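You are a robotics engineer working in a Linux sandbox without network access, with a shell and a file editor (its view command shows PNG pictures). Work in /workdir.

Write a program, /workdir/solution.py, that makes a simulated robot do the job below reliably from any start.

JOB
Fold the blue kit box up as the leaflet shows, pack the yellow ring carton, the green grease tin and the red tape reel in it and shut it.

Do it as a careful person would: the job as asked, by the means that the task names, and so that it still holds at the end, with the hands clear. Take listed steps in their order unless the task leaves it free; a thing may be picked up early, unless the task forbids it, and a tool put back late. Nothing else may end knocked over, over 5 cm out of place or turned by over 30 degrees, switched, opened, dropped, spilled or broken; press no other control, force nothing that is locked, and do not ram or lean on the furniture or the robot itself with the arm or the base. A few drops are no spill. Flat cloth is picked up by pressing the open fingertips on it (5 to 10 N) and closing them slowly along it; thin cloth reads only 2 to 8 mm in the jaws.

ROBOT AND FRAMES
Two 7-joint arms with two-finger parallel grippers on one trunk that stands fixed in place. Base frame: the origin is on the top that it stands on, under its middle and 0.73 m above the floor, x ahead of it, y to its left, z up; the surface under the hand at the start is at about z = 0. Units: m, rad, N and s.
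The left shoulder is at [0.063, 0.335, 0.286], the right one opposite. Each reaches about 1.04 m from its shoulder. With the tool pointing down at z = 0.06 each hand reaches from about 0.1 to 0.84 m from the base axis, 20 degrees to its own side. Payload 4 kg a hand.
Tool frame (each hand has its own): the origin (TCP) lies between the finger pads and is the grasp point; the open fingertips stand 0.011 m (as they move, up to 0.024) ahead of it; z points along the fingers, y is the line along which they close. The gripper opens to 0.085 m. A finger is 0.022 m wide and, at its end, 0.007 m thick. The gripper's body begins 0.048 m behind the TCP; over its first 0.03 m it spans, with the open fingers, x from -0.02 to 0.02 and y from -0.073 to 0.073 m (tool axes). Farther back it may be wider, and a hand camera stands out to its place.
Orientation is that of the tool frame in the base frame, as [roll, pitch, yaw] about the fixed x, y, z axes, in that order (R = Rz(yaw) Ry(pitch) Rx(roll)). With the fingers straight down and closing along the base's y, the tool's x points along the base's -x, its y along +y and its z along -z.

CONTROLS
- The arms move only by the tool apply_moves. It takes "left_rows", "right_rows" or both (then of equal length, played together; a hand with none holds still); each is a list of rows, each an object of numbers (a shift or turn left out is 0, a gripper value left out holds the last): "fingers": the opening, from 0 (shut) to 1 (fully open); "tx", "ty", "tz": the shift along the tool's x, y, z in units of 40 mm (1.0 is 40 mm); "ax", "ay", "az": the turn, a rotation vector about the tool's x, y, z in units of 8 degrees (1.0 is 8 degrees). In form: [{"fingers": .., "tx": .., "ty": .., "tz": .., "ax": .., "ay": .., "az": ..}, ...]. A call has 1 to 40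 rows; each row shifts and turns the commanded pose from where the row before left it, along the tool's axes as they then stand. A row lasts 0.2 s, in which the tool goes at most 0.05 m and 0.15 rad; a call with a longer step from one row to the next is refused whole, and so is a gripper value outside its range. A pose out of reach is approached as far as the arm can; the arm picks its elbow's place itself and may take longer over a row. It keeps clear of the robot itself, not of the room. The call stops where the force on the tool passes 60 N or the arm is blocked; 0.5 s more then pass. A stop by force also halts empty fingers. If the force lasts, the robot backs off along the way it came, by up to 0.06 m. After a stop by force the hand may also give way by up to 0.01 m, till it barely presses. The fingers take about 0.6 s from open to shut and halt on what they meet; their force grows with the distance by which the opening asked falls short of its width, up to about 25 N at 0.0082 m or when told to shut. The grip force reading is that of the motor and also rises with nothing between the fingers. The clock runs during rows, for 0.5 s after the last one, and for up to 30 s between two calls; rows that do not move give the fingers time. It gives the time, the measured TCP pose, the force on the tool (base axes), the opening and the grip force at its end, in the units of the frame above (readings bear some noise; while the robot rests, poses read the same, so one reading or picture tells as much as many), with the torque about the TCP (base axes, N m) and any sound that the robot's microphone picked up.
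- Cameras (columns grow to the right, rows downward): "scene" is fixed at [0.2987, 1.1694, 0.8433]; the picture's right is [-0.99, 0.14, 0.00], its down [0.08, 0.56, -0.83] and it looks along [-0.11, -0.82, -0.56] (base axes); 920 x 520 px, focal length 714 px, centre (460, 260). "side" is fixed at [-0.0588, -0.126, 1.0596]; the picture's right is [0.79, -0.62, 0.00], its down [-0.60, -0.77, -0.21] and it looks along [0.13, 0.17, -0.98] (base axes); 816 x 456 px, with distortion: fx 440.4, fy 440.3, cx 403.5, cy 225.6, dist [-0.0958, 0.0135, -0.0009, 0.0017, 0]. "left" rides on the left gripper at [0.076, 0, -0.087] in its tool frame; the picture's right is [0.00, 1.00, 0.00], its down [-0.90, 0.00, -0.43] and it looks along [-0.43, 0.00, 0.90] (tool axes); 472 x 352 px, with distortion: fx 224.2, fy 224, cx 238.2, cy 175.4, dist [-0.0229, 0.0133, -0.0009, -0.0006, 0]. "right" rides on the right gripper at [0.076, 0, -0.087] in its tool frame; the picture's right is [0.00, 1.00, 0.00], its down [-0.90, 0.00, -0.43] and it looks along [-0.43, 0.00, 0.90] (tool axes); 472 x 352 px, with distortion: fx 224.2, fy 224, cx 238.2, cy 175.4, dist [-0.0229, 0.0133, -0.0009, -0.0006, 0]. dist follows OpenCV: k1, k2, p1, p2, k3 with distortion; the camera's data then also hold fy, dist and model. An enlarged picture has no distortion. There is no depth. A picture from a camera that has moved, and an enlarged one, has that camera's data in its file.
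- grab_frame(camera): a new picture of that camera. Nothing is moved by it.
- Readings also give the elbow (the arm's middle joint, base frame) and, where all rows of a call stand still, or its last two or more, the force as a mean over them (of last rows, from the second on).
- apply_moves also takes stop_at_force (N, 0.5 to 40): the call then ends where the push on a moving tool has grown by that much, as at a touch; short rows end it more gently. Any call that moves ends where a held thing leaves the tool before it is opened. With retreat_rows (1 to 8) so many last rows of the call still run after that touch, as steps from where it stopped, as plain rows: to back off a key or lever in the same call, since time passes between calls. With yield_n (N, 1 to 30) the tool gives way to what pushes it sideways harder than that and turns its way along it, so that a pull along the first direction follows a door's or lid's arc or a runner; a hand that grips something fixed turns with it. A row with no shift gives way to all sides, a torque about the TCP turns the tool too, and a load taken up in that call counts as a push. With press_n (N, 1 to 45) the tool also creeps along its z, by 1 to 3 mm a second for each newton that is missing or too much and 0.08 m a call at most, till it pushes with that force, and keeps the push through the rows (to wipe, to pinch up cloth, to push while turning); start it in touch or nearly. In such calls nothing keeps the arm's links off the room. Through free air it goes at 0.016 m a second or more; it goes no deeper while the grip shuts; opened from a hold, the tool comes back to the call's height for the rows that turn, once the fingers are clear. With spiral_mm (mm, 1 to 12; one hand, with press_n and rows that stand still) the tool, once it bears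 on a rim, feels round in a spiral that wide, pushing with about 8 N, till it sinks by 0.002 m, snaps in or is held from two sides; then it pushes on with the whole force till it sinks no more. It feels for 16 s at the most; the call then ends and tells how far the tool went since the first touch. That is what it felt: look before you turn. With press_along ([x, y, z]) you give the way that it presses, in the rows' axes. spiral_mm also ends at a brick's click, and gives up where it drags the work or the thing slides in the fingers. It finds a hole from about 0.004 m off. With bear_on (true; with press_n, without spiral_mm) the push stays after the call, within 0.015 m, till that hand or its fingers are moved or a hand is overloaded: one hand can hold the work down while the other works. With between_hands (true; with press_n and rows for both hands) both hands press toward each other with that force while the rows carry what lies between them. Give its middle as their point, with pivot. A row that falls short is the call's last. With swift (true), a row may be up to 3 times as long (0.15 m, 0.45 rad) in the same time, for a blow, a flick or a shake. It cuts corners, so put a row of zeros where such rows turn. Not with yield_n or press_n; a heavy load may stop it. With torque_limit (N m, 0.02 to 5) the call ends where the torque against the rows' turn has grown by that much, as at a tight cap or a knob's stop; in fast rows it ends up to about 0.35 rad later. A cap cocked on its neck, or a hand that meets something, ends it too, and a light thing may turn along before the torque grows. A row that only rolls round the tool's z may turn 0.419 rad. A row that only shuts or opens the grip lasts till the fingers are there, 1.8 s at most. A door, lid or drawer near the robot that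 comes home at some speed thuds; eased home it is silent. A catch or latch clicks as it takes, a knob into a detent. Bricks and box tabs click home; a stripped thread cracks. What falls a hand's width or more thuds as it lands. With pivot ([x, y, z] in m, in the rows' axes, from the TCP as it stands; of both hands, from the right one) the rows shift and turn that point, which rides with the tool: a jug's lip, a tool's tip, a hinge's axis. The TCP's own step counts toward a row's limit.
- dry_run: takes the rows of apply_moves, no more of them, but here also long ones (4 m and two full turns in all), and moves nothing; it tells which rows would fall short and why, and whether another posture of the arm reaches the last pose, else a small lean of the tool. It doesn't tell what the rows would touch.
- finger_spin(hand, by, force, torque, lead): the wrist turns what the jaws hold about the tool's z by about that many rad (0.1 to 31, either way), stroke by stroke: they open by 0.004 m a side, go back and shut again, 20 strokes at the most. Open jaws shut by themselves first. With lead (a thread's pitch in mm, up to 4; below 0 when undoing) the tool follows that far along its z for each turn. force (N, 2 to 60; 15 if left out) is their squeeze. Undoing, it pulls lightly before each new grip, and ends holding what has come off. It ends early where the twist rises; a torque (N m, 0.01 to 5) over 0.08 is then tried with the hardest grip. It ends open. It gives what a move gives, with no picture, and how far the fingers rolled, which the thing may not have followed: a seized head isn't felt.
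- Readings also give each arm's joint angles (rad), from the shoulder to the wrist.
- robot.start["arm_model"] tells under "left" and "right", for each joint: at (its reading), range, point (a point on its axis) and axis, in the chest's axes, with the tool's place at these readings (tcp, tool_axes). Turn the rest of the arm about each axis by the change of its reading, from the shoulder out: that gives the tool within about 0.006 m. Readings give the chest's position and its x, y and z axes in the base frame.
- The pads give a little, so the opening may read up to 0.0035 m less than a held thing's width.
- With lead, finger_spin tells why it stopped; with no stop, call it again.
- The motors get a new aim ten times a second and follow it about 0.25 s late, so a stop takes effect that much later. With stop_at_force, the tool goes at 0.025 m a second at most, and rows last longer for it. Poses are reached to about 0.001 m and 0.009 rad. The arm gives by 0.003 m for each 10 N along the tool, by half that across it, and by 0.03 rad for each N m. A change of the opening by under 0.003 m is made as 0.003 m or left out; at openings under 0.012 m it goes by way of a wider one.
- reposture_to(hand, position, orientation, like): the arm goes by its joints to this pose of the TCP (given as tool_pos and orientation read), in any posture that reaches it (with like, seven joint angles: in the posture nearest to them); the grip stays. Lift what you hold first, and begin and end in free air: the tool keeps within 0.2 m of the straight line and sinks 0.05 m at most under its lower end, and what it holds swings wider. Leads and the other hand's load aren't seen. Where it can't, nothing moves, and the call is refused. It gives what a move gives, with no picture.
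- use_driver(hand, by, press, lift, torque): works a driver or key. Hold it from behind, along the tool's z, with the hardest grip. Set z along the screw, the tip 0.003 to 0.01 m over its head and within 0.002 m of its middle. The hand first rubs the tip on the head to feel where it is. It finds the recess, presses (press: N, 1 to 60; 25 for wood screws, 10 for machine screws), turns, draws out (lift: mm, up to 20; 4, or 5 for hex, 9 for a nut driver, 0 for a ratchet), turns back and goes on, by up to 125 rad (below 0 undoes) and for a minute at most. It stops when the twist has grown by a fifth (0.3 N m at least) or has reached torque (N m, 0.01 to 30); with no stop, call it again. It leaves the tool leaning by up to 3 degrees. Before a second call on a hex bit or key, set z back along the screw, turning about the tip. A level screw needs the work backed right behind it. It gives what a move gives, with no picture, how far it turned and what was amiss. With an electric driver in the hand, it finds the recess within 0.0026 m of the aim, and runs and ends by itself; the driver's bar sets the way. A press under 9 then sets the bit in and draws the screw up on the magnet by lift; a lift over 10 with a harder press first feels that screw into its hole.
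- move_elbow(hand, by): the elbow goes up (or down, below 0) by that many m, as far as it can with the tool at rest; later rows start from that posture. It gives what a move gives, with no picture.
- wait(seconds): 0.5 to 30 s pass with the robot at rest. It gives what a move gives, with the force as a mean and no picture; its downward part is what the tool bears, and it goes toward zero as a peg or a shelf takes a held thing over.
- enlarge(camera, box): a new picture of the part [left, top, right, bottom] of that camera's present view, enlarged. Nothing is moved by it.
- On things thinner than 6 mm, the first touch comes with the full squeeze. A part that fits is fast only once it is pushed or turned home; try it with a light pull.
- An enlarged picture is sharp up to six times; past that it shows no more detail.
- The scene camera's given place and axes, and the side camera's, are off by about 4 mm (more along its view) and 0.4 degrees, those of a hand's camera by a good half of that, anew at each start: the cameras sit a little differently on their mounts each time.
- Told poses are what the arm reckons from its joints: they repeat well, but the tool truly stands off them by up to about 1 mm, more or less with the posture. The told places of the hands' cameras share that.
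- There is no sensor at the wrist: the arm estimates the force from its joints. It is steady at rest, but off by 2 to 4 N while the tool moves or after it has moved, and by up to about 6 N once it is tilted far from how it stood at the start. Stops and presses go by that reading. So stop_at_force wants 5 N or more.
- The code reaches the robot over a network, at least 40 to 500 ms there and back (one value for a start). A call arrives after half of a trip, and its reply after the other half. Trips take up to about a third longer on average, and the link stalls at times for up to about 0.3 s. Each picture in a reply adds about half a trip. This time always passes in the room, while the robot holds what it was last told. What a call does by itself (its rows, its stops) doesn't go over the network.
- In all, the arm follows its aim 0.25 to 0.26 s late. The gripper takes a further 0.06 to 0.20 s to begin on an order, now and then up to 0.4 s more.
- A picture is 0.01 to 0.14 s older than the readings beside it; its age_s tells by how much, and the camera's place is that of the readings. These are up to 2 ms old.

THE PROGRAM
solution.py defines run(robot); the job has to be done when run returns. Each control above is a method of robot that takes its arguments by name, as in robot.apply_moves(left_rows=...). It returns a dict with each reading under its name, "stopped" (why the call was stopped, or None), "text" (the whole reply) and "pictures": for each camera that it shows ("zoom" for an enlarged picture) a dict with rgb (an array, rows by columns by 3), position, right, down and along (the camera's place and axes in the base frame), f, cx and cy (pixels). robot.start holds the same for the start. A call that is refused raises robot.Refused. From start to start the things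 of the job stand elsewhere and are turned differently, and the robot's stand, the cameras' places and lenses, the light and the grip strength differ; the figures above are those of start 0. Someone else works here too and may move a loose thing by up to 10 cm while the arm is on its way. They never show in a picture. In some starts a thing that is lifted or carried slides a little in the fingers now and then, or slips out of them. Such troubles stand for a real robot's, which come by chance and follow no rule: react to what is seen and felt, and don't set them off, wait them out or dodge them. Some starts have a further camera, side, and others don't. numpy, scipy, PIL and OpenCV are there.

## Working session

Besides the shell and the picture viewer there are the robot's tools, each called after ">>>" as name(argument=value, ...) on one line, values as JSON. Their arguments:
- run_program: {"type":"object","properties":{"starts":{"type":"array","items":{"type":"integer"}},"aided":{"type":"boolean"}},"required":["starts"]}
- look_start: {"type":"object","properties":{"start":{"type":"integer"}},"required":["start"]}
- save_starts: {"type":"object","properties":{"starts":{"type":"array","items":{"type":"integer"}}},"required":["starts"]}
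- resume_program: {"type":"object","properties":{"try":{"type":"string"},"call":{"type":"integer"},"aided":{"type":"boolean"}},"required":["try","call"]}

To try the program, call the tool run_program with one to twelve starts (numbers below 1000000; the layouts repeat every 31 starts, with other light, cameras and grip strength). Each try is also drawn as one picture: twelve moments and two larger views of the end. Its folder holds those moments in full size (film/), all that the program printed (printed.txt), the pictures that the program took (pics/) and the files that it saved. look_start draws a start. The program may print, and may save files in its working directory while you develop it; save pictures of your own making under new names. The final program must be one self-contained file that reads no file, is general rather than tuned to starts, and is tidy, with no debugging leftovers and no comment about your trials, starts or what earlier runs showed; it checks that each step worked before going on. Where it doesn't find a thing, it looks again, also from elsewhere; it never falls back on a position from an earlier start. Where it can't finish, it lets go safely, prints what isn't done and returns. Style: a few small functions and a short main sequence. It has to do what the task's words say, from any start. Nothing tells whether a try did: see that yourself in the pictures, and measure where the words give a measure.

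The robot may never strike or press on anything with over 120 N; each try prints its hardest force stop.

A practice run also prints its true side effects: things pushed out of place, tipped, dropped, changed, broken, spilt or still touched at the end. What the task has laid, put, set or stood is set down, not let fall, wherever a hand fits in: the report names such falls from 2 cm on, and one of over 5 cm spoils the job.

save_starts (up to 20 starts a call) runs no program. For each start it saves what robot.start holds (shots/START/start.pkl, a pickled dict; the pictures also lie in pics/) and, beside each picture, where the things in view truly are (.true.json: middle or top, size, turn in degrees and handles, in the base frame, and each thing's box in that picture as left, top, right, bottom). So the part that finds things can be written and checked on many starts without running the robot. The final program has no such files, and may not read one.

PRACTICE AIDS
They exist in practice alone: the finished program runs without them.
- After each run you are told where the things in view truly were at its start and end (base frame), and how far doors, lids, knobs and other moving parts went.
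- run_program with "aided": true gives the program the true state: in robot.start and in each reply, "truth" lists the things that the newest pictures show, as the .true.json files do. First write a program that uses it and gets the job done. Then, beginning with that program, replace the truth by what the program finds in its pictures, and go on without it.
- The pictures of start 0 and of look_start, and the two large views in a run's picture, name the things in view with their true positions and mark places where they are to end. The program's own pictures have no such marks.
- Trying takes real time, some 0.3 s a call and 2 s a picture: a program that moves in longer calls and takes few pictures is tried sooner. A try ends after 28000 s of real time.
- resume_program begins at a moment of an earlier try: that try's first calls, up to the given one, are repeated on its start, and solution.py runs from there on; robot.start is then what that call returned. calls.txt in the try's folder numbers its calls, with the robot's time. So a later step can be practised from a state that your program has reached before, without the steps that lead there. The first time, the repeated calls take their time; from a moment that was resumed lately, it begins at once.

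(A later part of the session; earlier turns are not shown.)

```bash
cd /workdir; cat src/c_motion.py
```

```text
# ---------------------------------------------------------------- moving the arms

FAST, ROW_TIME = 45, 0.2
Step = namedtuple("Step", "poses widths speed")


def blend(a, b, share):
    """The pose that lies this share of the way from a to b."""
    pose = shift(*(a[:3, 3] + share * (b[:3, 3] - a[:3, 3])))
    twist = Rotation.from_matrix(a[:3, :3].T @ b[:3, :3]).as_rotvec()
    pose[:3, :3] = a[:3, :3] @ Rotation.from_rotvec(share * twist).as_matrix()
    return pose


def apart(a, b):
    """Distance and angle between two poses."""
    return length(a[:3, 3] - b[:3, 3]), np.degrees(Rotation.from_matrix(a[:3, :3].T @ b[:3, :3]).magnitude())


class Arms:
    """The robot's two arms, with the poses and openings that they were last told."""

    def __init__(self, robot):
        self.robot, self.readings, self.clicks = robot, robot.start, 0
        self.pose = {side: self.measured(side) for side in HANDS}
        self.width = {side: min(self.opening(side), OPEN) for side in HANDS}

    def reading(self, side, name):
        return np.array(self.readings[f"{HANDS[side]}_{name}"])

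    def opening(self, side):
        return 1000 * float(self.reading(side, "opening"))

    def measured(self, side):
        pose = shift(*1000 * self.reading(side, "tool_pos"))
        pose[:3, :3] = Rotation.from_euler("xyz", self.reading(side, "orientation")).as_matrix()
        return pose

    def balls(self, side):
        tool = self.measured(side)[None]
        middles, radii = arm_balls(tool, self.opening(side), side, joints(tool, side))
        return middles[0], radii

    def rows_for(self, steps):
        """The steps cut up into rows short enough for their speed."""
        rows, poses, widths = [], self.pose, self.width
        for step in steps:
            ahead, wider = {**poses, **step.poses}, {**widths, **step.widths}
            spans = np.array([apart(poses[side], ahead[side]) for side in HANDS]) / (step.speed, 8)
            count = max(1, int(np.ceil(spans.max() - 1e-6)))
            rows += [Step({side: blend(poses[side], ahead[side], share) for side in HANDS},
                          {side: widths[side] + share * (wider[side] - widths[side]) for side in HANDS},
                          step.speed) for share in np.arange(1, count + 1) / count]
            poses, widths = ahead, wider
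        return rows

    def order(self, row, side):
        move = inverse(self.pose[side]) @ row.poses[side]
        twist = np.degrees(Rotation.from_matrix(move[:3, :3]).as_rotvec())
        order = dict(zip(("tx", "ty", "tz", "ax", "ay", "az"), np.r_[move[:3, 3] / 40, twist / 8].tolist()))
        order["fingers"] = float(np.clip(row.widths[side] / OPEN, 0, 1))
        self.pose[side], self.width[side] = row.poses[side], row.widths[side]
        return order

    def play(self, steps, carrying=False):
        """Go through the steps. Card that leaves the fingers counts only while carrying."""
        self.pose, self.width = dict(self.pose), dict(self.width)
        rows = self.rows_for(steps)
        while rows:
            orders = {name + "_rows": [self.order(row, side) for row in rows[:40]]
                      for side, name in HANDS.items()}
            self.readings = self.robot.apply_moves(**orders)
            self.clicks += "".join(re.findall(r"heard: .*", self.readings["text"])).count("click")
            stopped = self.readings["stopped"]
            if not stopped:
                rows = rows[40:]
                continue
            self.pose = {side: self.measured(side) for side in HANDS}
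            row = re.search(r"row (\d+)", stopped)
            if carrying or "left the tool" not in stopped:
                self.width = {side: self.opening(side) if self.width[side] > 12 else self.width[side]
                              for side in HANDS}
                raise Trouble(stopped)
            rows = self.rows_for(rows[int(row.group(1)) if row else 40:])

    def raise_elbow(self, side, pose):
        """Take up this pose, close to the present one, with the elbow straight up."""
        azimuth, stoop, bend, twist, nod, roll = np.radians(joints(pose, side)).tolist()
        try:
            self.readings = self.robot.reposture_to(
                hand=HANDS[side], position=(pose[:3, 3] / 1000).tolist(),
                orientation=Rotation.from_matrix(pose[:3, :3]).as_euler("xyz").tolist(),
                like=[-side * azimuth, stoop, 0.0, bend, side * twist, nod, side * roll])
            self.pose[side] = pose
        except self.robot.Refused:
            self.readings = self.robot.move_elbow(hand=HANDS[side], by=0.2)

    def settle(self):
        """In free air: make up for rows that fell short and for an elbow that has wandered."""
        for side in HANDS:
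            goal = self.pose[side]
            distance, angle = apart(goal, self.measured(side))
            if distance > 4 or angle > 2:
                self.readings = self.robot.wait(seconds=0.5)
                self.pose[side] = self.measured(side)
                self.play([Step({side: goal}, {}, FAST)])
            if length(1000 * self.reading(side, "elbow") - elbow_place(joints(goal, side), side)) > 45:
                self.raise_elbow(side, goal)

    def cruise(self, steps, carrying):
        """Go a long way through free air, in pieces, since the elbows wander as the arms move."""
        for piece in np.array_split(np.arange(len(steps)), len(steps) // 11 + 1):
            self.play([steps[i] for i in piece], carrying)
            self.settle()

    def get_ready(self):
        self.play([Step({side: shift(z=max(0, 320 - pose[2, 3])) @ pose
                         for side, pose in self.pose.items()}, {}, FAST)])
        for side in HANDS:
            angles = joints(self.pose[side], side)
            angles[5] = np.clip(side * np.degrees(self.reading(side, "joint angles")[6]), -130, 130)
            self.raise_elbow(side, tool_pose(angles, side))


# ---------------------------------------------------------------- what the robot knows

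class World:
    """The arms, the room, the box (x, y, yaw and hinge angles) and the items, as last seen."""

    def __init__(self, robot):
        self.robot, self.arms = robot, Arms(robot)
        self.mounts = {camera: shift() for camera in robot.start["pictures"]}
        self.fixed_cameras = [camera for camera in self.mounts if camera not in HANDS.values()]
        self.box = np.r_[250.0, 0, 0, np.zeros(len(HINGES))]
        self.items, self.packed, self.tries = {}, [], Counter()
        self.room, self.worker, self.held, self.idle_force = None, LEFT, None, None

    @property
    def frame(self):
        return place(*self.box[:3])

    @property
    def angles(self):
        return dict(zip(HINGES, self.box[3:]))

    def expect(self, angles, frame=None):
        spot = self.box[:3] if frame is None else spot_of(frame)
        self.box = np.r_[spot, list({**self.angles, **angles}.values())]

    def put(self, name, pose):
        self.items[name] = spot_of(inverse(self.frame) @ pose if name in self.packed else pose)

    def item_pose(self, name):
        """An item's pose in the room. Packed items are kept in the box's frame."""
        pose = place(*self.items[name][:3])
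        return self.frame @ shift(z=CARD) @ pose if name in self.packed else pose

    def picture(self, camera, reply=None):
        reply = reply or self.robot.grab_frame(camera=camera)
        balls = tuple(map(np.concatenate, zip(*map(self.arms.balls, HANDS))))
        return Picture(camera, reply["pictures"][camera], self.mounts[camera], balls)

    def pictures(self, cameras=HANDS.values()):
        return [self.picture(camera) for camera in cameras]


# ---------------------------------------------------------------- planning

WORKER, HELPER = 1, -1
HOVER, NEAR, COMFORT, FREE_WAY = 75, 9, 15, None
Leg = namedtuple("Leg", "role blocks poses width speed pause", defaults=[ROW_TIME])
Job = namedtuple("Job", "name ranges legs taste held card", defaults=[None, None])
Job.__doc__ = """Work for one or both hands, with the ranges of what is free to choose about it.

legs(p) lists the moves in the box's frame, each with the blocks that it has to clear, and
between them the checks to make. taste(p) is the cost of straying from the easiest way, held
names an item that is moved, and card holds points through which the card swings."""
ELBOW_PLAY = np.r_[np.zeros(HAND_BALLS + 2), 10, 20, 30, 45, 35, 25, 15]


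def room_slack(world, tool, side, angles, balls):
    """What the joints, the room and the table top leave to spare."""
    middles, radii = balls
    return [joint_slack(tool, side, angles), (world.room.gap(middles) - radii - ELBOW_PLAY).min(-1) - 10,
            (middles[..., FINGER_BALLS:, 2] - radii[FINGER_BALLS:]).min(-1) - 10]


def tracks(legs):
    """For each role its poses, openings and blocks, and which of them holds at each moment."""
    legs = [leg for leg in legs if isinstance(leg, Leg)]
    roles = np.concatenate([[leg.role] * leg.poses.shape[1] for leg in legs])
    count = max(len(leg.poses) for leg in legs)
    result = {}
    for role in sorted(set(roles), reverse=True):
        own = [leg for leg in legs if leg.role == role]
        result[role] = SimpleNamespace(
            poses=np.concatenate([np.broadcast_to(leg.poses, (count, *leg.poses.shape[1:])) for leg in own], 1),
            widths=np.concatenate([np.broadcast_to(leg.width, leg.poses.shape[1]) for leg in own]),
            blocks=[leg.blocks for leg in own for _ in range(leg.poses.shape[1])],
            at=np.maximum(np.cumsum(roles == role) - 1, 0))
    return result


def key_moments(legs, count=9):
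    """A few moments that lie far apart and so stand for the whole job."""
    ends = np.hstack([apply(track.poses[0, track.at], np.array([(0, 0, 20), (0, 0, -200)])).reshape(-1, 6)
                      for track in tracks(legs).values()])
    moments = [0]
    for _ in range(count - 1):
        moments.append(length(ends[:, None] - ends[moments]).min(1).argmax())
    return sorted(set(moments))


def job_slack(world, job, p, moments=slice(None)):
    """What each candidate leaves to spare: in general, round each loose item, and its way there."""
    slack, way, balls = [], 0, []
    loose = {name: 999 for name in world.items if name not in world.packed and name != job.held}
    for role, track in tracks(job.legs(p)).items():
        side = p.side * role
        own, back = np.unique(track.at[moments], return_inverse=True)
        tool = p.frame @ track.poses[:, own]
        angles = joints(tool, side)
        middles, radii = arm_balls(tool, track.widths[own], side, angles)
        hand = middles[..., :HAND_BALLS, :], radii[:HAND_BALLS]
        in_box = apply(inverse(p.frame), hand[0])
        slack += [spare.min(-1) for spare in room_slack(world, tool, side, angles, (middles, radii))]
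        slack += [200 - np.ptp(angles[..., 5], axis=-1),
                  2 * np.min([gap_to_blocks(in_box[:, i], hand[1], track.blocks[k])
                              for i, k in enumerate(own)], 0) - 2]
        for name in loose:
            gap = gap_to_blocks(*hand, [item_block(name, world.item_pose(name))]).min(-1)
            loose[name] = np.minimum(loose[name], gap - 6)
        now = np.where(side > 0, *(joints(world.arms.pose[s], s) for s in HANDS))
        way = way + abs(angles[:, 0] - now).max(-1)
        balls.append((middles[:, back], radii))
    if len(balls) == 2:
        slack.append(gap_between(*balls).min(-1) - 4)
    if job.card is not None:
        card = apply(p.frame[:, 0], job.card)
        slack.append(world.room.gap(card).min(-1) - 6 + 0 * way)
        for name in loose:
            loose[name] = np.minimum(loose[name], gap_to_blocks(card, 0, [item_block(name, world.item_pose(name))]) - 3)
    return slack, loose, way


def box_way(world, p, shares):
    """Frames of the box on its way from where it is to the place in p."""
    x, y, yaw = world.box[:3]
    bow = 4 * shares * (1 - shares)
    return place(x + shares * p.dx + bow * p.bow_x, y + shares * p.dy + bow * p.bow_y, yaw + shares * p.dyaw)


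def way_slack(world, p):
    """What the box leaves to spare on its way: in general, and round each loose item."""
    outline = box_points(world.angles, 60)
    points = apply(box_way(world, p, np.linspace(0, 1, 7)), outline)
    slack = []
    for gap in (world.room.floor_gap(points).min(-1) - 5,
                world.room.gap(points[..., outline[:, 2] > 8, :]).min(-1, initial=99) - 10):
        slack += [gap[:, -1], (gap - np.minimum(gap[:, :1] - 20, 0)).min(-1) + 5]
    loose = {}
    for name in set(world.items) - set(world.packed):
        gap = gap_to_blocks(points * (1, 1, 0), 0, [item_block(name, world.item_pose(name))]) - 20
        loose[name] = (gap[:, 1:] - np.minimum(gap[:, :1], 0)).min(-1) + 3
    return slack, loose


def judge(world, job, p, moments=slice(None)):
    """Cost and least slack of each candidate, and the slack round each loose item."""
    moving = hasattr(p, "dx")
    p.frame = box_way(world, p, 1.0) if moving else world.frame[None, None]
    slack, loose, way = job_slack(world, job, p, moments)
    cost = np.ravel(job.taste(p)) + 0.012 * way
    if moving:
        more, swept = way_slack(world, p)
        slack += more
        loose = {name: np.minimum(gap, loose.get(name, 999)) for name, gap in swept.items()}
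        cost = cost + np.ravel(0.01 * np.hypot(p.dx, p.dy) + 0.03 * abs(p.dyaw)
                               + 0.03 * np.hypot(p.bow_x, p.bow_y))
    slack = np.array(slack)
    cost = cost + (4 * np.maximum(-slack, 0) + 0.3 * np.maximum(COMFORT - slack, 0)).sum(0)
    for gap in loose.values():
        cost = cost + 20 * (gap < 0) + 0.3 * np.clip(10 - gap, 0, 60)
    return cost, slack.min(0), loose


def plan(world, job, moving=False, effort=1):
    """The best way to do a job, where the box is or at a better place; None if there is none."""
    ranges = {"side": [LEFT, RIGHT], **job.ranges}
    if moving:
        ranges.update(dx=(-300, 300), dy=(-350, 350), dyaw=(-70, 70), bow_x=(-80, 80), bow_y=(-80, 80))
    typical = one(SimpleNamespace(**{name: max(values) for name, values in ranges.items()}))
    typical.frame = world.frame
    moments = key_moments(job.legs(typical))
    best, cost = search(lambda p: judge(world, job, p, moments)[0], ranges,
                        islands=16 * effort, rounds=18 + 6 * effort)
    choice = one(best)
    _, slack, loose = judge(world, job, choice)
    choice.cost, choice.slack = cost, slack[0]
    choice.in_the_way = [name for name, gap in loose.items() if gap < 0]
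    return choice if choice.slack > -2 else None


def route(world, goals, widths):
    """Steps that take the hands to their goals clear of everything; None if none are found."""
    arms = world.arms
    ends = {side: (joints(arms.pose[side], side), joints(goals.get(side, arms.pose[side]), side))
            for side in HANDS}
    blocks = [Block(block.into @ inverse(world.frame), *block[1:]) for block in standing(world.angles)]
    blocks += [item_block(name, world.item_pose(name)) for name in world.items if name != world.held]
    blocks.append(Block(shift(), np.array([2000, 2000, CARD]), 0))
    reach = {"pace": (-1, 1), **{f"{name} {bow} {joint}": (-size, size) for name in HANDS.values()
                                 for bow in (1, 2) for joint, size in enumerate((50, 40, 40, 30, 40, 60))}}

    def way(p, side, shares):
        start, end = ends[side]
        bows = [np.stack([getattr(p, f"{HANDS[side]} {bow} {j}") for j in range(6)], -1) for bow in (1, 2)]
        s, paced = shares[:, None], (shares + side * p.pace * shares * (1 - shares))[..., None]
        return start + paced * (end - start) + 6.75 * s * (1 - s) * ((1 - s) * bows[0] + s * bows[1])

    def shortfall(p, shares):
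        slack, balls = [], []
        for side in HANDS:
            angles = way(p, side, shares)
            tool = tool_pose(angles, side)
            balls.append(arm_balls(tool, max(arms.width[side], widths.get(side, 0)), side, angles))
            load = 22 * (bool(world.held) and side == world.worker) * (np.arange(HAND_BALLS) < 4)
            slack += room_slack(world, tool, side, angles, balls[-1])
            slack[-3] = slack[-3] + 20
            slack.append(gap_to_blocks(balls[-1][0][..., :HAND_BALLS, :], balls[-1][1][:HAND_BALLS] + load, blocks))
        slack = np.array(slack + [gap_between(*balls)])
        wanted = np.minimum(slack[..., :1] + 100 * shares, slack[..., -1:] + 100 * (1 - shares))
        least = np.minimum(np.minimum(slack[..., :1], slack[..., -1:]) - 3, 8)
        return np.maximum(np.minimum(wanted, 22) - slack, 0).max(-1).sum(0), (least - slack).max((0, 2))

    def cost(p):
        uneasy, short = shortfall(p, np.linspace(0, 1, 17))
        return uneasy + 5 * np.maximum(short, 0) + 0.03 * sum(abs(v[:, 0]) for v in vars(p).values())

    straight = dict.fromkeys(reach, 0.0)
    choice = one(SimpleNamespace(**straight))
    for effort in (4, 8, 16, None):
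        if cost(choice)[0] < 3 or effort != 4 and shortfall(choice, np.linspace(0, 1, 60))[1][0] <= 1:
            break
        if not effort:
            return None
        choice = one(search(cost, reach, effort, rounds=14 + effort, size=32, guess=straight)[0])
    fine = np.linspace(0, 1, 121)
    poses = {side: tool_pose(way(choice, side, fine)[0], side) for side in HANDS}
    rows = np.cumsum([0] + [1e-6 + max(np.max(np.divide(apart(*poses[side][i:i + 2]), (FAST - 4, 7.2)))
                                       for side in HANDS) for i in range(len(fine) - 1)])
    shares = np.interp(np.linspace(0, rows[-1], int(rows[-1]) + 2)[1:], rows, fine)
    poses = {side: tool_pose(way(choice, side, shares)[0], side) for side in HANDS}
    return [Step({side: poses[side][i] for side in HANDS}, widths, FAST) for i in range(len(shares))]


def travel(world, goals, widths):
    """Go to the goals, if need be by way of places where the hands are high and well apart."""
    goals = {**world.arms.pose, **goals}
    for _ in range(4):
        steps = route(world, goals, widths)
        if steps:
            return world.arms.cruise(steps, bool(world.held))
        job = view_job(world, lambda tools: sum(0.1 * tool[:, 2, 3] + 0.05 * np.minimum(side * tool[:, 1, 3], 330)
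                                                + 20 * -tool[:, 2, 2] for side, tool in tools.items()))
        choice = plan(world, job)
        steps = choice and route(world, starts(world, job, choice)[0], {})
        world.arms.cruise(steps or [], bool(world.held))
    raise Trouble("no free way for the arms")


def free_hand(p, role):
    """A hand anywhere above the table, by the values of FREE_HAND."""
    x, y, z, yaw, lean, sway = (getattr(p, f"{name}{role}") for name in FREE_HAND)
    return inverse(p.frame) @ shift(x, y, z) @ turn(Z, yaw) @ aim(0, lean, sway)


FREE_HAND = {"x": (-100, 750), "y": (-750, 750), "z": (90, 380), "yaw": (-200, 200),
             "lean": (-45, 30), "sway": (-25, 25)}


def free_ranges(*roles):
    return {f"{name}{role}": span for role in roles for name, span in FREE_HAND.items()}


def in_view(tool, points, reach):
    """How well, from 0 to 1, the hand's camera sees each point above its fingers."""
    x, y, z = np.moveaxis(apply(inverse(tool @ HAND_CAMERA), points), -1, 0)
    outside = np.max([abs(x) - 0.9 * z, y - 0.2 * z, -y - 0.68 * z, length(np.stack([x, y, z], -1)) - reach], 0)
    return 1 / (1 + np.maximum(outside, 0) / 40)


def view_job(world, worth):
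    """Both hands go where their cameras see most; worth rates their poses in the room."""
    blocks = [Block(into, half + 25, 0) for into, half, _ in standing(world.angles)]
    return Job("look round", {"side": [LEFT], **free_ranges(WORKER, HELPER)},
               lambda p: [Leg(role, blocks, free_hand(p, role), OPEN, FAST) for role in (WORKER, HELPER)],
               lambda p: -worth({role: (p.frame @ free_hand(p, role))[:, 0] for role in (LEFT, RIGHT)}))


def starts(world, job, choice):
    """The poses and openings with which the hands begin a job."""
    hands = {int(choice.side[0, 0]) * role: track for role, track in tracks(job.legs(choice)).items()}
    return ({side: world.frame @ track.poses[0, 0] for side, track in hands.items()},
            {side: track.widths[0] for side, track in hands.items()})


def look_from(world, worth):
    job = view_job(world, worth)
    choice = plan(world, job)
    if choice:
        travel(world, *starts(world, job, choice))
    return world.pictures()


def survey(world):
    """Map the table, find the blank and the items, and learn how the hand cameras really sit."""
    seen = [world.picture(camera, world.robot.start) for camera in world.mounts]
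    world.box = rough_place(seen, world.box, 550, 200)
    world.arms.get_ready()
    cells = grid((-250, -850), (800, 850), 45).reshape(-1, 3)
    cells = cells[length(cells - world.frame[:3, 3]) < 600]
    yaws = {side: [] for side in HANDS}
    for round_ in range(4):
        for name in ITEMS:
            for sighting in sightings(seen, name)[:1]:
                world.items[name] = sighting[:3]
        world.room = Room(seen, world.frame, world.items.values())
        if round_ == 3:
            break
        outline = apply(world.frame, box_points(world.angles, 90))
        cells = cells[(world.room.floor_gap(cells) < 0) & world.room.on_table(cells)]

        def worth(tools):
            value = 0.5 * np.max([in_view(tool, cells, 750) for tool in tools.values()], 0).sum(-1)
            for side, tool in tools.items():
                turned = [cos(bearing(tool[:, 0, 0], tool[:, 1, 0]) - yaw) for yaw in yaws[side]]
                value += 40 * in_view(tool, outline, 450 - 40 * round_).mean(-1) - 12 * sum(turned)
            return value + 0.1 * np.minimum(tools[LEFT][:, 1, 3] - tools[RIGHT][:, 1, 3], 300)

        seen += look_from(world, worth) + world.pictures(world.fixed_cameras if round_ != 1 else [])
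        for side, tool in world.arms.pose.items():
            yaws[side].append(bearing(tool[0, 0], tool[1, 0]))
            cells = cells[in_view(tool, cells, 750) < 1]
        world.box = rough_place(seen[-4:], world.box, 130, 30)
    close = [picture for picture in seen if picture.camera in HANDS.values()]
    doubt = np.r_[20, 20, 5, np.full(len(HINGES), 0.01)]
    world.box, mounts = fit_borders(close, world.box, doubt, list(HANDS.values()))
    world.mounts.update(mounts)
```

```bash
cd /workdir; cat src/d_jobs.py
```

```text
# ---------------------------------------------------------------- folding

OUTER, INNER = 1, -1
SIDES = ["left side", "right side"]
EARS = [name for name in HINGES if name.endswith("ear")]
WINGS = [name for name in HINGES if name.endswith("wing")]
ROLLED = ["front wall", "wall top", "inner wall"]
LID_LENGTH, WALL_LENGTH = 153.1, 39


def carried_by(names):
    """These panels and all that hang on them."""
    children = [name for name in HINGES if PANELS[name].parent in names]
    return [*names, *carried_by(children)] if children else list(names)


def swept(world, *states):
    """Blocks for the box as it is, and as it will be with its hinges in each of these states."""
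    blocks = standing(world.angles)
    for state in states:
        blocks += standing({**world.angles, **state}, set(PANELS) - set(carried_by(state)))
    return blocks


def swing_points(world, name, angles):
    """Points through which a panel and all on it pass, off the table, at these angles of its hinge."""
    points = np.vstack([box_points({**world.angles, name: angle}, 40, carried_by([name])) for angle in angles])
    return points[points[:, 2] > 5]


def pointing(p, name):
    """A hand's direction by its yaw, its lean toward its camera and its sway across that."""
    return turn(Z, getattr(p, name + "_yaw")) @ aim(0, getattr(p, name + "_lean"), getattr(p, name + "_sway"))


def pointing_ranges(name, lean, sway):
    return {name + "_yaw": (-200, 200), name + "_lean": (-lean, lean), name + "_sway": (-sway, sway)}


def shut_fingers(x, y, z, direction):
    """The pose with the shut fingertips over x and y, and their lowest corner at z."""
    rise = PAD_HALF_WIDTH * abs(direction[..., 2, 0]) + PAD_THICKNESS * abs(direction[..., 2, 1])
    return shift(x, y, z + rise) @ direction @ shift(z=-tip(0))


def stroke(p, hinge, blocks, speed, points, width, tilt, pad=OUTER, pause=ROW_TIME, inward=0):
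    """The worker straddles a hinge, and the end of one pad's face follows (outward, up) points."""
    x, z, width, tilt = np.broadcast_arrays(*np.transpose(points), width, tilt)
    poses = (place(*hinge) @ shift(x - inward, p.along, z + PAD_HALF_WIDTH * abs(sin(p.roll)))
             @ aim(90 * p.camera, tilt, p.roll) @ shift(0, -pad * p.camera * width / 2, -tip(width)))
    return Leg(WORKER, blocks, poses, width, speed, pause)


def stroke_ranges(along, roll):
    return {"camera": [-1, 1], "along": (-along, along), "roll": (-roll, roll), "squeeze": [9]}


def peel(p, hinge, blocks, size, radius, width):
    """Bend a flat panel up a little by the friction of one pad's lowest corner on its edge."""
    def go(speed, x, z):
        corner = PAD_HALF_WIDTH * np.sign(p.roll + 1e-9)
        twist = shift(x, p.along + corner) @ turn(Z, 0.5 * corner) @ shift(0, -p.along - corner)
        leg = stroke(p, (0, 0, 0), blocks, speed, np.c_[np.zeros(np.size(z)), z], width, 5)
        return leg._replace(poses=place(*hinge) @ twist @ leg.poses)

    a = np.arange(5, 36, 5)
    return [go(FAST, size + NEAR, HOVER), go(30, size + NEAR, NEAR), partial(catch_edge, hinge=hinge, choice=p),
            go(7, size - radius * (1 - cos(a)) - p.squeeze, radius * sin(a) - 0.5),
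            partial(edge_is_held, hinge=hinge), go(12, size + 6, (20, 0))]


def in_line(p, hinge):
    """The cost of pushing out of line with the hand that holds, and of a rolled hand."""
    offset = (p.hold_y - hinge[1]) * cos(hinge[2]) - (p.hold_x - hinge[0]) * sin(hinge[2]) - p.along
    return (offset / 22) ** 2 + (p.roll / 9) ** 2 + (p.along / 40) ** 2


def held_down(name, spot, force, blocks, card, ranges, work, taste, outcome):
    """A job for the worker, during which the helper presses the card down within spot."""
    def legs(p):
        def helper(z, speed):
            return Leg(HELPER, blocks, shut_fingers(p.hold_x, p.hold_y, z, pointing(p, "hold")), 0, speed)

        hover, *rest = work(p)
        return [helper(HOVER, FAST), hover, partial(still_there, frame=p.frame), helper(NEAR, 30),
                partial(bear_down, role=HELPER, force=force), *rest, helper(10, 8), helper(HOVER, FAST),
                partial(observe, expected=outcome)]

    return Job(name, {"hold_x": spot[0], "hold_y": spot[1], **pointing_ranges("hold", 30, 18), **ranges},
               legs, lambda p: taste(p) + (p.hold_lean / 25) ** 2 + (p.hold_sway / 11) ** 2, card=card)


def flap_job(world, name):
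    """Fold a side, a wing or the lid's flap. Card springs back, so it is bent well over."""
    hinge, angle, failures = PANELS[name].hinge, world.angles[name], world.tries[f"fold the {name}"]
    size, along, spot = ((39, 45, ((-45, 45), (-65, 65))) if name in SIDES else
                         (30.5, 25, ((-40, 40), (150, 255))) if name in WINGS else
                         (30.4, 35, ((-55, 55), (165, 245))))
    eared = any(world.angles[ear] > 30 for ear in carried_by([name])[1:])
    top = 93 if name == "lid flap" else 99 if eared else 170
    creep = 3 + 2 * failures if top > 100 else 1
    blocks = standing(world.angles, but=carried_by([name]))

    def work(p):
        go = partial(stroke, p, hinge, blocks, width=45, tilt=5)
        if angle < 15:
            legs, a = peel(p, hinge, blocks, size, size, 45), np.arange(15, 91, 15)
        else:
            a = np.linspace(np.clip(angle - 25, 15, 60), 90, 6)
            x, z = size * cos(a[0]) + 9, max(0, size * sin(a[0]) - 9)
            legs = [go(FAST, [(x, HOVER)]), go(25, [(x, z + 10)]), go(8, [(x, z)])]
        legs.append(go(8, np.c_[size * cos(a) - 2, np.maximum(size * sin(a) - 10, 0)],
                       inward=0.7 * p.squeeze * np.interp(a, (45, 90), (1, 0))))
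        a, radius = np.linspace(90, top, 2 + (top - 90) // 10), size - 9
        arc = np.c_[radius * cos(a) - 2 * sin(a), 1.5 + radius * sin(a) + 2 * cos(a)]
        widths = np.interp(a, (97, 132), (45, 22))
        return legs + [go(6, arc[1:], width=widths[1:], pause=creep),
                       go(15, [*arc[-2::-2], (14, radius), (14, 45)], width=widths[-1]),
                       go(FAST, [(14, HOVER)], width=widths[-1])]

    return held_down(f"fold the {name}", spot, 34 if angle < 15 else 25,
                     swept(world, {name: 90}, {name: (90 + top) / 2}, {name: top}),
                     swing_points(world, name, np.arange(max(angle, 12), 91, 25)),
                     stroke_ranges(along, 18), work, partial(in_line, hinge=hinge),
                     {name: 51 if name == "lid flap" else 88,
                      **{ear: world.angles[ear] if eared else -15 for ear in carried_by([name])[1:]}})


def ear_job(world, name):
    """Shut fingers sweep an ear round into the box, then set its side upright again."""
    side = PANELS[name].parent
    sx, sy = np.sign(PANELS[name].hinge[:2])
    blocks = standing(world.angles, but=[name, side])

    def work(p):
        direction = pointing(p, "push")

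        def against(speed, x, y, z, nx, ny, gap):
            """The fingers stand this gap off upright card that faces (nx, ny) at x and y."""
            across = [direction[..., 0, i] * nx + direction[..., 1, i] * ny for i in (X, Y, Z)]
            reach = (CARD / 2 + gap + PAD_HALF_WIDTH * abs(across[X]) + 10 * abs(across[Y])
                     + np.maximum(across[Z], 0) * np.maximum(WALL_LENGTH - z, 0))
            poses = shift(x + reach * nx, y + reach * ny, z) @ direction @ shift(z=-tip(0))
            return Leg(WORKER, blocks, poses, 0, speed)

        def ear(speed, a, z=10, gap=0):
            a = np.array(a)
            return against(speed, sx * (82 - 34 * sin(a)), sy * (78.3 + 34 * cos(a)), np.array(z),
                           sx * cos(a), sy * sin(a), gap)

        def wall(speed, z, gap):
            return against(speed, sx * 81.5, sy * 50, np.array(z), sx, 0, np.array(gap))

        return [ear(FAST, -60, HOVER, 14), ear(FAST, -60, gap=14), ear(12, range(-60, 91, 15)),
                ear(12, np.linspace(100, 168, 7))._replace(pause=2), ear(15, 168, (10, 45, 58), 12),
                wall(FAST, (58, 28), 18), wall(8, 28, -4.5)._replace(pause=1), wall(15, 28, 14), wall(FAST, HOVER, 14)]

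    def taste(p):
        return (p.push_lean / 10) ** 2 + (p.push_sway / 8) ** 2 + (np.hypot(p.hold_x, p.hold_y) / 60) ** 2

    return held_down(f"fold the {name}", ((-55, 55), (-75, 75)), 24, swept(world, {name: 90}, {name: 140}),
                     swing_points(world, name, (30, 60)), pointing_ranges("push", 20, 15), work, taste, {name: 86, side: 88})


def front_job(world):
    """Raise the front wall, roll it over the ears and pinch it until its tabs click home."""
    hinge = PANELS["front wall"].hinge
    blocks = standing(world.angles, but=ROLLED + EARS)

    def work(p):
        go = partial(stroke, p, hinge, blocks, width=60, tilt=4)
        legs = [*peel(p, hinge, blocks, 82, 43, 60),
                go(8, [(79, 0), (76.5, 10), (70.5, 22), (62, 34), (52.5, 44), (42, 53)],
                   inward=p.squeeze * np.array([0.6, 0.6, 0.5, 0.3, 0.1, 0])),
                go(8, [(25, 63), (7, 68), (-10, 67), (-25, 63)], width=(60, 50, 40, 30)),
                go(8, [(-30, 58), (-32, 50), (-33, 40)], width=30),
                go(6, [(-33, 40)], width=(22, 14, 6, 0, 0)),
                go(6, [(-30, 46)], width=(0, 8, 16, 24, 32, 42, 42), tilt=-6, pad=INNER)]
        legs += [go(4, [(x, z)], width=width, tilt=tilt, pad=INNER) for x, z, width, tilt in (
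            (-30, 44, 42, 8), (-30, 39, 40, 8), (-30, 36, 34, 8), (-29, 29, 31, 4), (-25, 24, 26, 2),
            (-27, 15, 28, 0), (-26, 8, 27, 0), (-20, 9, 21, 0), (-15, 10, 16, 0))]
        legs += [go(4, [(-8, 10)] * 2, width=9, tilt=tilt, pad=INNER)._replace(width=0)
                 for tilt in (0, 8, -8, 4, -8, 4, -8, 0)]
        go = partial(go, tilt=0, pad=INNER)
        return legs + [go(6, [(-15, 15)] * 2, width=22), go(30, [(-15, 62)], width=22),
                       go(8, [(-6, 62), (-6, WALL_HEIGHT + NEAR - CARD)], width=0),
                       partial(bear_down, role=WORKER, force=30), go(20, [(-6, HOVER + 15)], width=0)]

    return held_down("fold the front wall", ((-55, 55), (-10, 70)), 34, standing(world.angles),
                     swing_points(world, "front wall", (8, 25, 50)), stroke_ranges(10, 15), work, partial(in_line, hinge=hinge), dict.fromkeys(ROLLED, 90))


def lift_job(world):
    """Swing the lid up by its flap, so that it stays off the table for a finger to get behind it."""
    hinge = PANELS["back wall"].hinge
    blocks = standing(world.angles, but=carried_by(["back wall"]))

    def work(p):
        def swing(speed, a, tilt, width, out=0, back=0):
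            a, radius = np.array(a), LID_LENGTH + WALL_LENGTH
            poses = (place(*hinge) @ shift(radius * cos(a) + out, p.along, CARD / 2 + radius * sin(a))
                     @ aim(90 * p.camera, -np.array(tilt), p.roll) @ shift(z=-32 - np.array(back)))
            return Leg(WORKER, blocks, poses, width, speed)

        up = np.arange(5, 86, 5)
        return [swing(FAST, 0, 0, 50, 10, HOVER - 10), swing(FAST, 0, 0, 50, 10, 20), swing(8, 0, 0, 50, 10),
                swing(8, [0] * 4, 0, np.array([35, 20, 3, 0]), np.array([7, 4, 0, 0])), swing(8, 0, 0, 0),
                swing(25, up, up / 4, 0), swing(35, (75, 60, 45, 30), 21, 0), swing(8, (30, 30), 21, 50),
                swing(FAST, 30, 21, 50, back=60)]

    return held_down("raise the lid", ((-50, 50), (-50, 30)), 22,
                     swept(world, {"back wall": 45}, {"back wall": 85, "lid flap": 30}),
                     swing_points(world, "back wall", (3, 15, 30, 50, 70, 85)), stroke_ranges(35, 15), work, lambda p: 0.3 * in_line(p, hinge) + (p.roll / 10) ** 2,
                     {"back wall": 30, "lid": 0})


def close_job(world):
    """The worker tips the lid over from behind; the helper steadies the box and tucks the flap in."""
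    hinge = PANELS["back wall"].hinge
    wall, lid, flap = (world.angles[name] for name in ("back wall", "lid", "lid flap"))
    now, tipped = standing(world.angles), standing({**world.angles, "back wall": 90, "lid": 50})

    def way(angle):
        return np.stack([cos(angle), sin(angle)], -1)

    def legs(p):
        def edge(role, speed, points, lean, blocks=()):
            """The shut fingertips' edge that faces the lid follows (backward, up) points."""
            along, roll, flip = (getattr(p, f"{name}{role}") for name in ("along", "roll", "flip"))
            x, z = np.transpose(points)
            poses = (place(*hinge) @ shift(x, along, z) @ aim(90 - 90 * role, role * np.array(lean), roll)
                     @ shift(PAD_HALF_WIDTH) @ turn(Z, flip) @ shift(z=-tip(0)))
            return Leg(role, blocks, poses, 0, speed)

        def behind_lid(walls, lids, lean=25, gap=0):
            slope = np.add(walls, lids)
            corner = (0, CARD / 2) + WALL_LENGTH * way(walls) + 154.5 * way(slope) + CARD / 2 * way(slope - 90)
            return corner - 20 * way(np.maximum(slope, 90 - lean)) + gap * way(-lean)

        def on_flap(slopes, bends, radius=22, gap=0):
            slopes = np.minimum(slopes, max(180 - wall - lid, 12))
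            ahead = 180 - slopes + np.maximum(bends, flap)
            return ((3, 40.3) + LID_LENGTH * way(180 - slopes) + radius * way(ahead)
                    + (CARD / 2 + gap) * way(ahead - 90))

        def on_front(depth):
            return (-157.4, 45.4) + depth * way(-65)

        push, steady = partial(edge, WORKER), partial(edge, HELPER)
        start, walls = behind_lid(wall, lid, gap=35), np.linspace(wall, 90, 13)
        bent = max(lid, 10)
        lids = np.interp(np.arange(13), (0, 5), (lid, bent))
        if wall + lid < 150:
            tip_over = [
                steady(FAST, [on_front(-50)], 25, now), push(FAST, [start + (0, 70)], 25, now),
                partial(still_there, frame=p.frame),
                steady(FAST, [on_front(-8)], 25), steady(4, [on_front(5)], 25),
                push(FAST, [start], 25), push(8, [behind_lid(wall, lid, gap=-2)], 25),
                push(20, behind_lid(walls[:6], lids[:6], gap=-2), 25),
                push(20, behind_lid(walls[6:], lids[6:]), 25),
                push(20, behind_lid(90, np.linspace(bent, max(bent, 50), 9)), 25),
                steady(5, [on_front(-5)], 25), steady(FAST, [on_front(-35) - (30, 0)], 25, tipped),
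                push(15, behind_lid(90, np.linspace(max(bent, 53), 62, 4), 28), 28),
                steady(FAST, [on_flap(28, 51, 60) + (0, 40), on_flap(28, 51, gap=15)], 28),
                steady(6, on_flap((28, 25, 22), 52), 28),
                push(FAST, [behind_lid(90, 62, 28) + 30 * way(62), (15, 100), (15, 25)], (28, 15, 15)),
                push(6, [(3, 25)], 15)]
        else:
            tip_over = [steady(FAST, [on_flap(28, 0, gap=20) + (-10, 50)], 28, now), push(FAST, [(20, 100)], 15, now),
                        partial(still_there, frame=p.frame), push(FAST, [(15, 25)], 15), push(6, [(3, 25)], 15),
                        steady(FAST, [on_flap(28, 0, gap=15)], 28), steady(6, on_flap((28, 25, 22), 52), 28)]
        return [*tip_over,
                steady(5, on_flap([20] + [18] * 7, (54, 58, 68, 78, 88, 98, 108, 117)), (24, 20, *[18] * 6)),
                steady(5, on_flap((15, 12, 9.5), (114, 111, 108)), (17, 16, 15)),
                steady(5, [on_flap(9.5, 108) + (-20, 4)], 15),
                steady(FAST, [on_flap(9.5, 108) + (-20, 40), (-116, 90)], (15, 10)),
                *[leg for z in (60, 54, 48, 42.5) for leg in (steady(6, [(-116, z)], 10), gently)],
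                steady(6, [(-116, 62)], 10),
                push(FAST, [(20, 25), (30, 110)], 15), steady(FAST, [(-140, 130)], 10),
                partial(observe, expected={"back wall": 88, "lid": 90, "lid flap": 90})]

    def taste(p):
        return sum((getattr(p, f"along{role}") / 20) ** 2 + (getattr(p, f"roll{role}") / 9) ** 2
                   for role in (WORKER, HELPER))

    return Job("shut the lid", {f"{name}{role}": span for role in (WORKER, HELPER) for name, span in (
        ("along", (-35, 35)), ("roll", (-20, 20)), ("flip", [0, 180]))}, legs, taste,
               card=swing_points(world, "back wall", (wall, 60, 90)))


# ---------------------------------------------------------------- moving the box and the items

SLOTS = {"ring carton": (0, 39), "grease tin": (-32, -22), "tape reel": (32, -22)}


def watching(p, points):
    """The cost of an idle helper that does not have these points of the box's frame in view."""
    return 4 * (1 - in_view(free_hand(p, HELPER)[:, 0], points, 420).mean(-1, keepdims=True))


def carry_job(world, target):
    """Pinch a raised side and slide the box along the way to the target, as far as the arm goes."""
    raised = [np.sign(PANELS[name].hinge[0]) for name in SIDES if 70 < world.angles[name] < 105]
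    frames = inverse(world.frame) @ box_way(world, target, np.linspace(0, 1, 4))[0]
    blocks = standing(world.angles)
    passing = [Block(into @ inverse(frame), half + 20, 0) for into, half, _ in blocks for frame in frames]

    def legs(p):
        slope = np.where(p.wall < 0, *(world.angles[name] for name in SIDES))
        grip = (place(81.5 * p.wall, 0, 90 - 90 * p.wall) @ shift(15 * cos(slope), p.along, 16)
                @ aim(90 * p.camera, 90 - slope, p.roll) @ shift(z=-tip(0)))
        way = inverse(p.frame) @ box_way(world, target, p.share * np.linspace(0, 1, 13))
        above = shift(z=16 - HOVER)
        return [Leg(HELPER, passing, free_hand(p, HELPER), OPEN, FAST), Leg(WORKER, blocks, grip @ above, 30, FAST),
                partial(still_there, frame=p.frame), Leg(WORKER, (), grip, 30, 25),
                Leg(WORKER, (), grip.repeat(3, 1), 0, 25), Leg(WORKER, (), way[:, 1:] @ grip, 0, 20),
                Leg(WORKER, (), (way[:, -1:] @ grip).repeat(2, 1), 26, 25),
                Leg(WORKER, (), way[:, -1:] @ grip @ above, 26, FAST),
                partial(observe, moved_to=(p.frame @ way)[0, -1])]

    def taste(p):
        arrival = (inverse(p.frame) @ box_way(world, target, p.share))[:, 0]
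        return (25 * (1 - p.share) + (p.roll / 10) ** 2 + (p.along / 35) ** 2
                + watching(p, apply(arrival, box_points(world.angles, 200)[::6])))

    return Job("move the box", {"wall": raised, "share": (0.25, 1), **stroke_ranges(45, 20),
                                **free_ranges(HELPER)}, legs, taste)


def item_job(world, name, title, ranges, goal, taste, packing):
    """Pick an item up and set it down at goal(p), a pose in the box's frame."""
    item = ITEMS[name]
    blocks = standing(world.angles) + [item_block(other, inverse(world.frame) @ world.item_pose(other))
                                       for other in world.packed]
    distant = [Block(into, half + 20, rounding) for into, half, rounding in blocks]
    wide, firm, loose = min(item.width + 30, OPEN), item.width - 7, item.width + 7
    in_hand = world.held and {"side": [world.worker],
                              "lean": [-np.degrees(np.arcsin(world.arms.pose[world.worker][2, 0]))]}

    def legs(p):
        grip = (shift(z=4 + PAD_HALF_WIDTH * abs(sin(p.lean))) @ turn(Z, p.grip_yaw) @ aim(0, p.lean)
                @ shift(z=-tip(item.width)))
        source, target = inverse(p.frame) @ world.item_pose(name), goal(p)

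        def at(pose, heights, width, speed):
            return Leg(WORKER, blocks, pose @ shift(z=np.array(heights)) @ grip, width, speed)

        pick = [at(source, HOVER, wide, FAST), partial(item_still_there, name=name), at(source, 22, wide, FAST),
                at(source, 0, wide, 10), at(source, (0, 0, 0), firm, 10), partial(take_hold, name=name),
                at(source, (10, HOVER), firm, 25)]
        return [Leg(HELPER, distant, free_hand(p, HELPER), OPEN, FAST), *([] if in_hand else pick),
                at(target, HOVER, firm, FREE_WAY),
                partial(still_there, frame=p.frame), at(target, 12, firm, 20), at(target, -0.5, firm, 4),
                partial(put_down, name=name, pose=target[0, 0], packing=packing),
                at(target, (-0.5, -0.5), loose, 4), at(target, (20, HOVER), loose, 20),
                partial(item_in_place, name=name)]

    turning = (-200, 200) if item.round else [0, 180]
    return Job(title, {"grip_yaw": turning, "put_yaw": turning, "lean": (-35, 35), **ranges, **free_ranges(HELPER),
                       **(in_hand or {})},
               legs, lambda p: taste(p) + (p.lean / 15) ** 2 + watching(p, lifted(INSIDE, CARD)), name)


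def pack_job(world, name):
    others = [item_block(other, place(*world.items[other][:3])) for other in world.packed]
    slot = np.array(SLOTS[name])

    def goal(p):
        return shift(z=CARD) @ place(p.x, p.y, p.put_yaw)

    def taste(p):
        rim = apply(goal(p), item_rim(name))
        spare = np.minimum(np.minimum(rim[..., :2] - INSIDE[0], INSIDE[1] - rim[..., :2]).min((-1, -2)),
                           gap_to_blocks(rim, 0, others) - 6)
        return 3 * np.maximum(-spare, 0) + (np.hypot(p.x - slot[0], p.y - slot[1]) / 5) ** 2 / (1 + 9 * len(others))

    return item_job(world, name, f"pack the {name}", {"x": (-45, 45), "y": (-40, 45)}, goal, taste, True)


def aside_job(world, name, frames):
    """Put an item down on bare table, well away from the box at each of these frames."""
    outline = apply(frames, box_points(world.angles, 60)).reshape(-1, 3)[:, :2]
    others = np.array([world.item_pose(other)[:2, 3] for other in world.items if other != name])

    def taste(p):
        spot = np.c_[p.x, p.y]
        near_box, near_item = (length(spot[:, None] - points).min(1) for points in (outline, others))
        spare = np.min([world.room.floor_gap(lifted(spot, 0)) - 50, world.room.gap(lifted(spot, 60)) - 60,
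                        near_box - 70, near_item - 90], 0)
        return (2 * np.maximum(-spare, 0) + 0.1 * np.maximum(130 - near_box, 0)
                + 0.01 * length(spot - frames[-1, :2, 3]))[:, None]

    return item_job(world, name, f"set the {name} aside", {"x": (-100, 750), "y": (-750, 750)},
                    lambda p: inverse(p.frame) @ place(p.x, p.y, p.put_yaw), taste, False)
```

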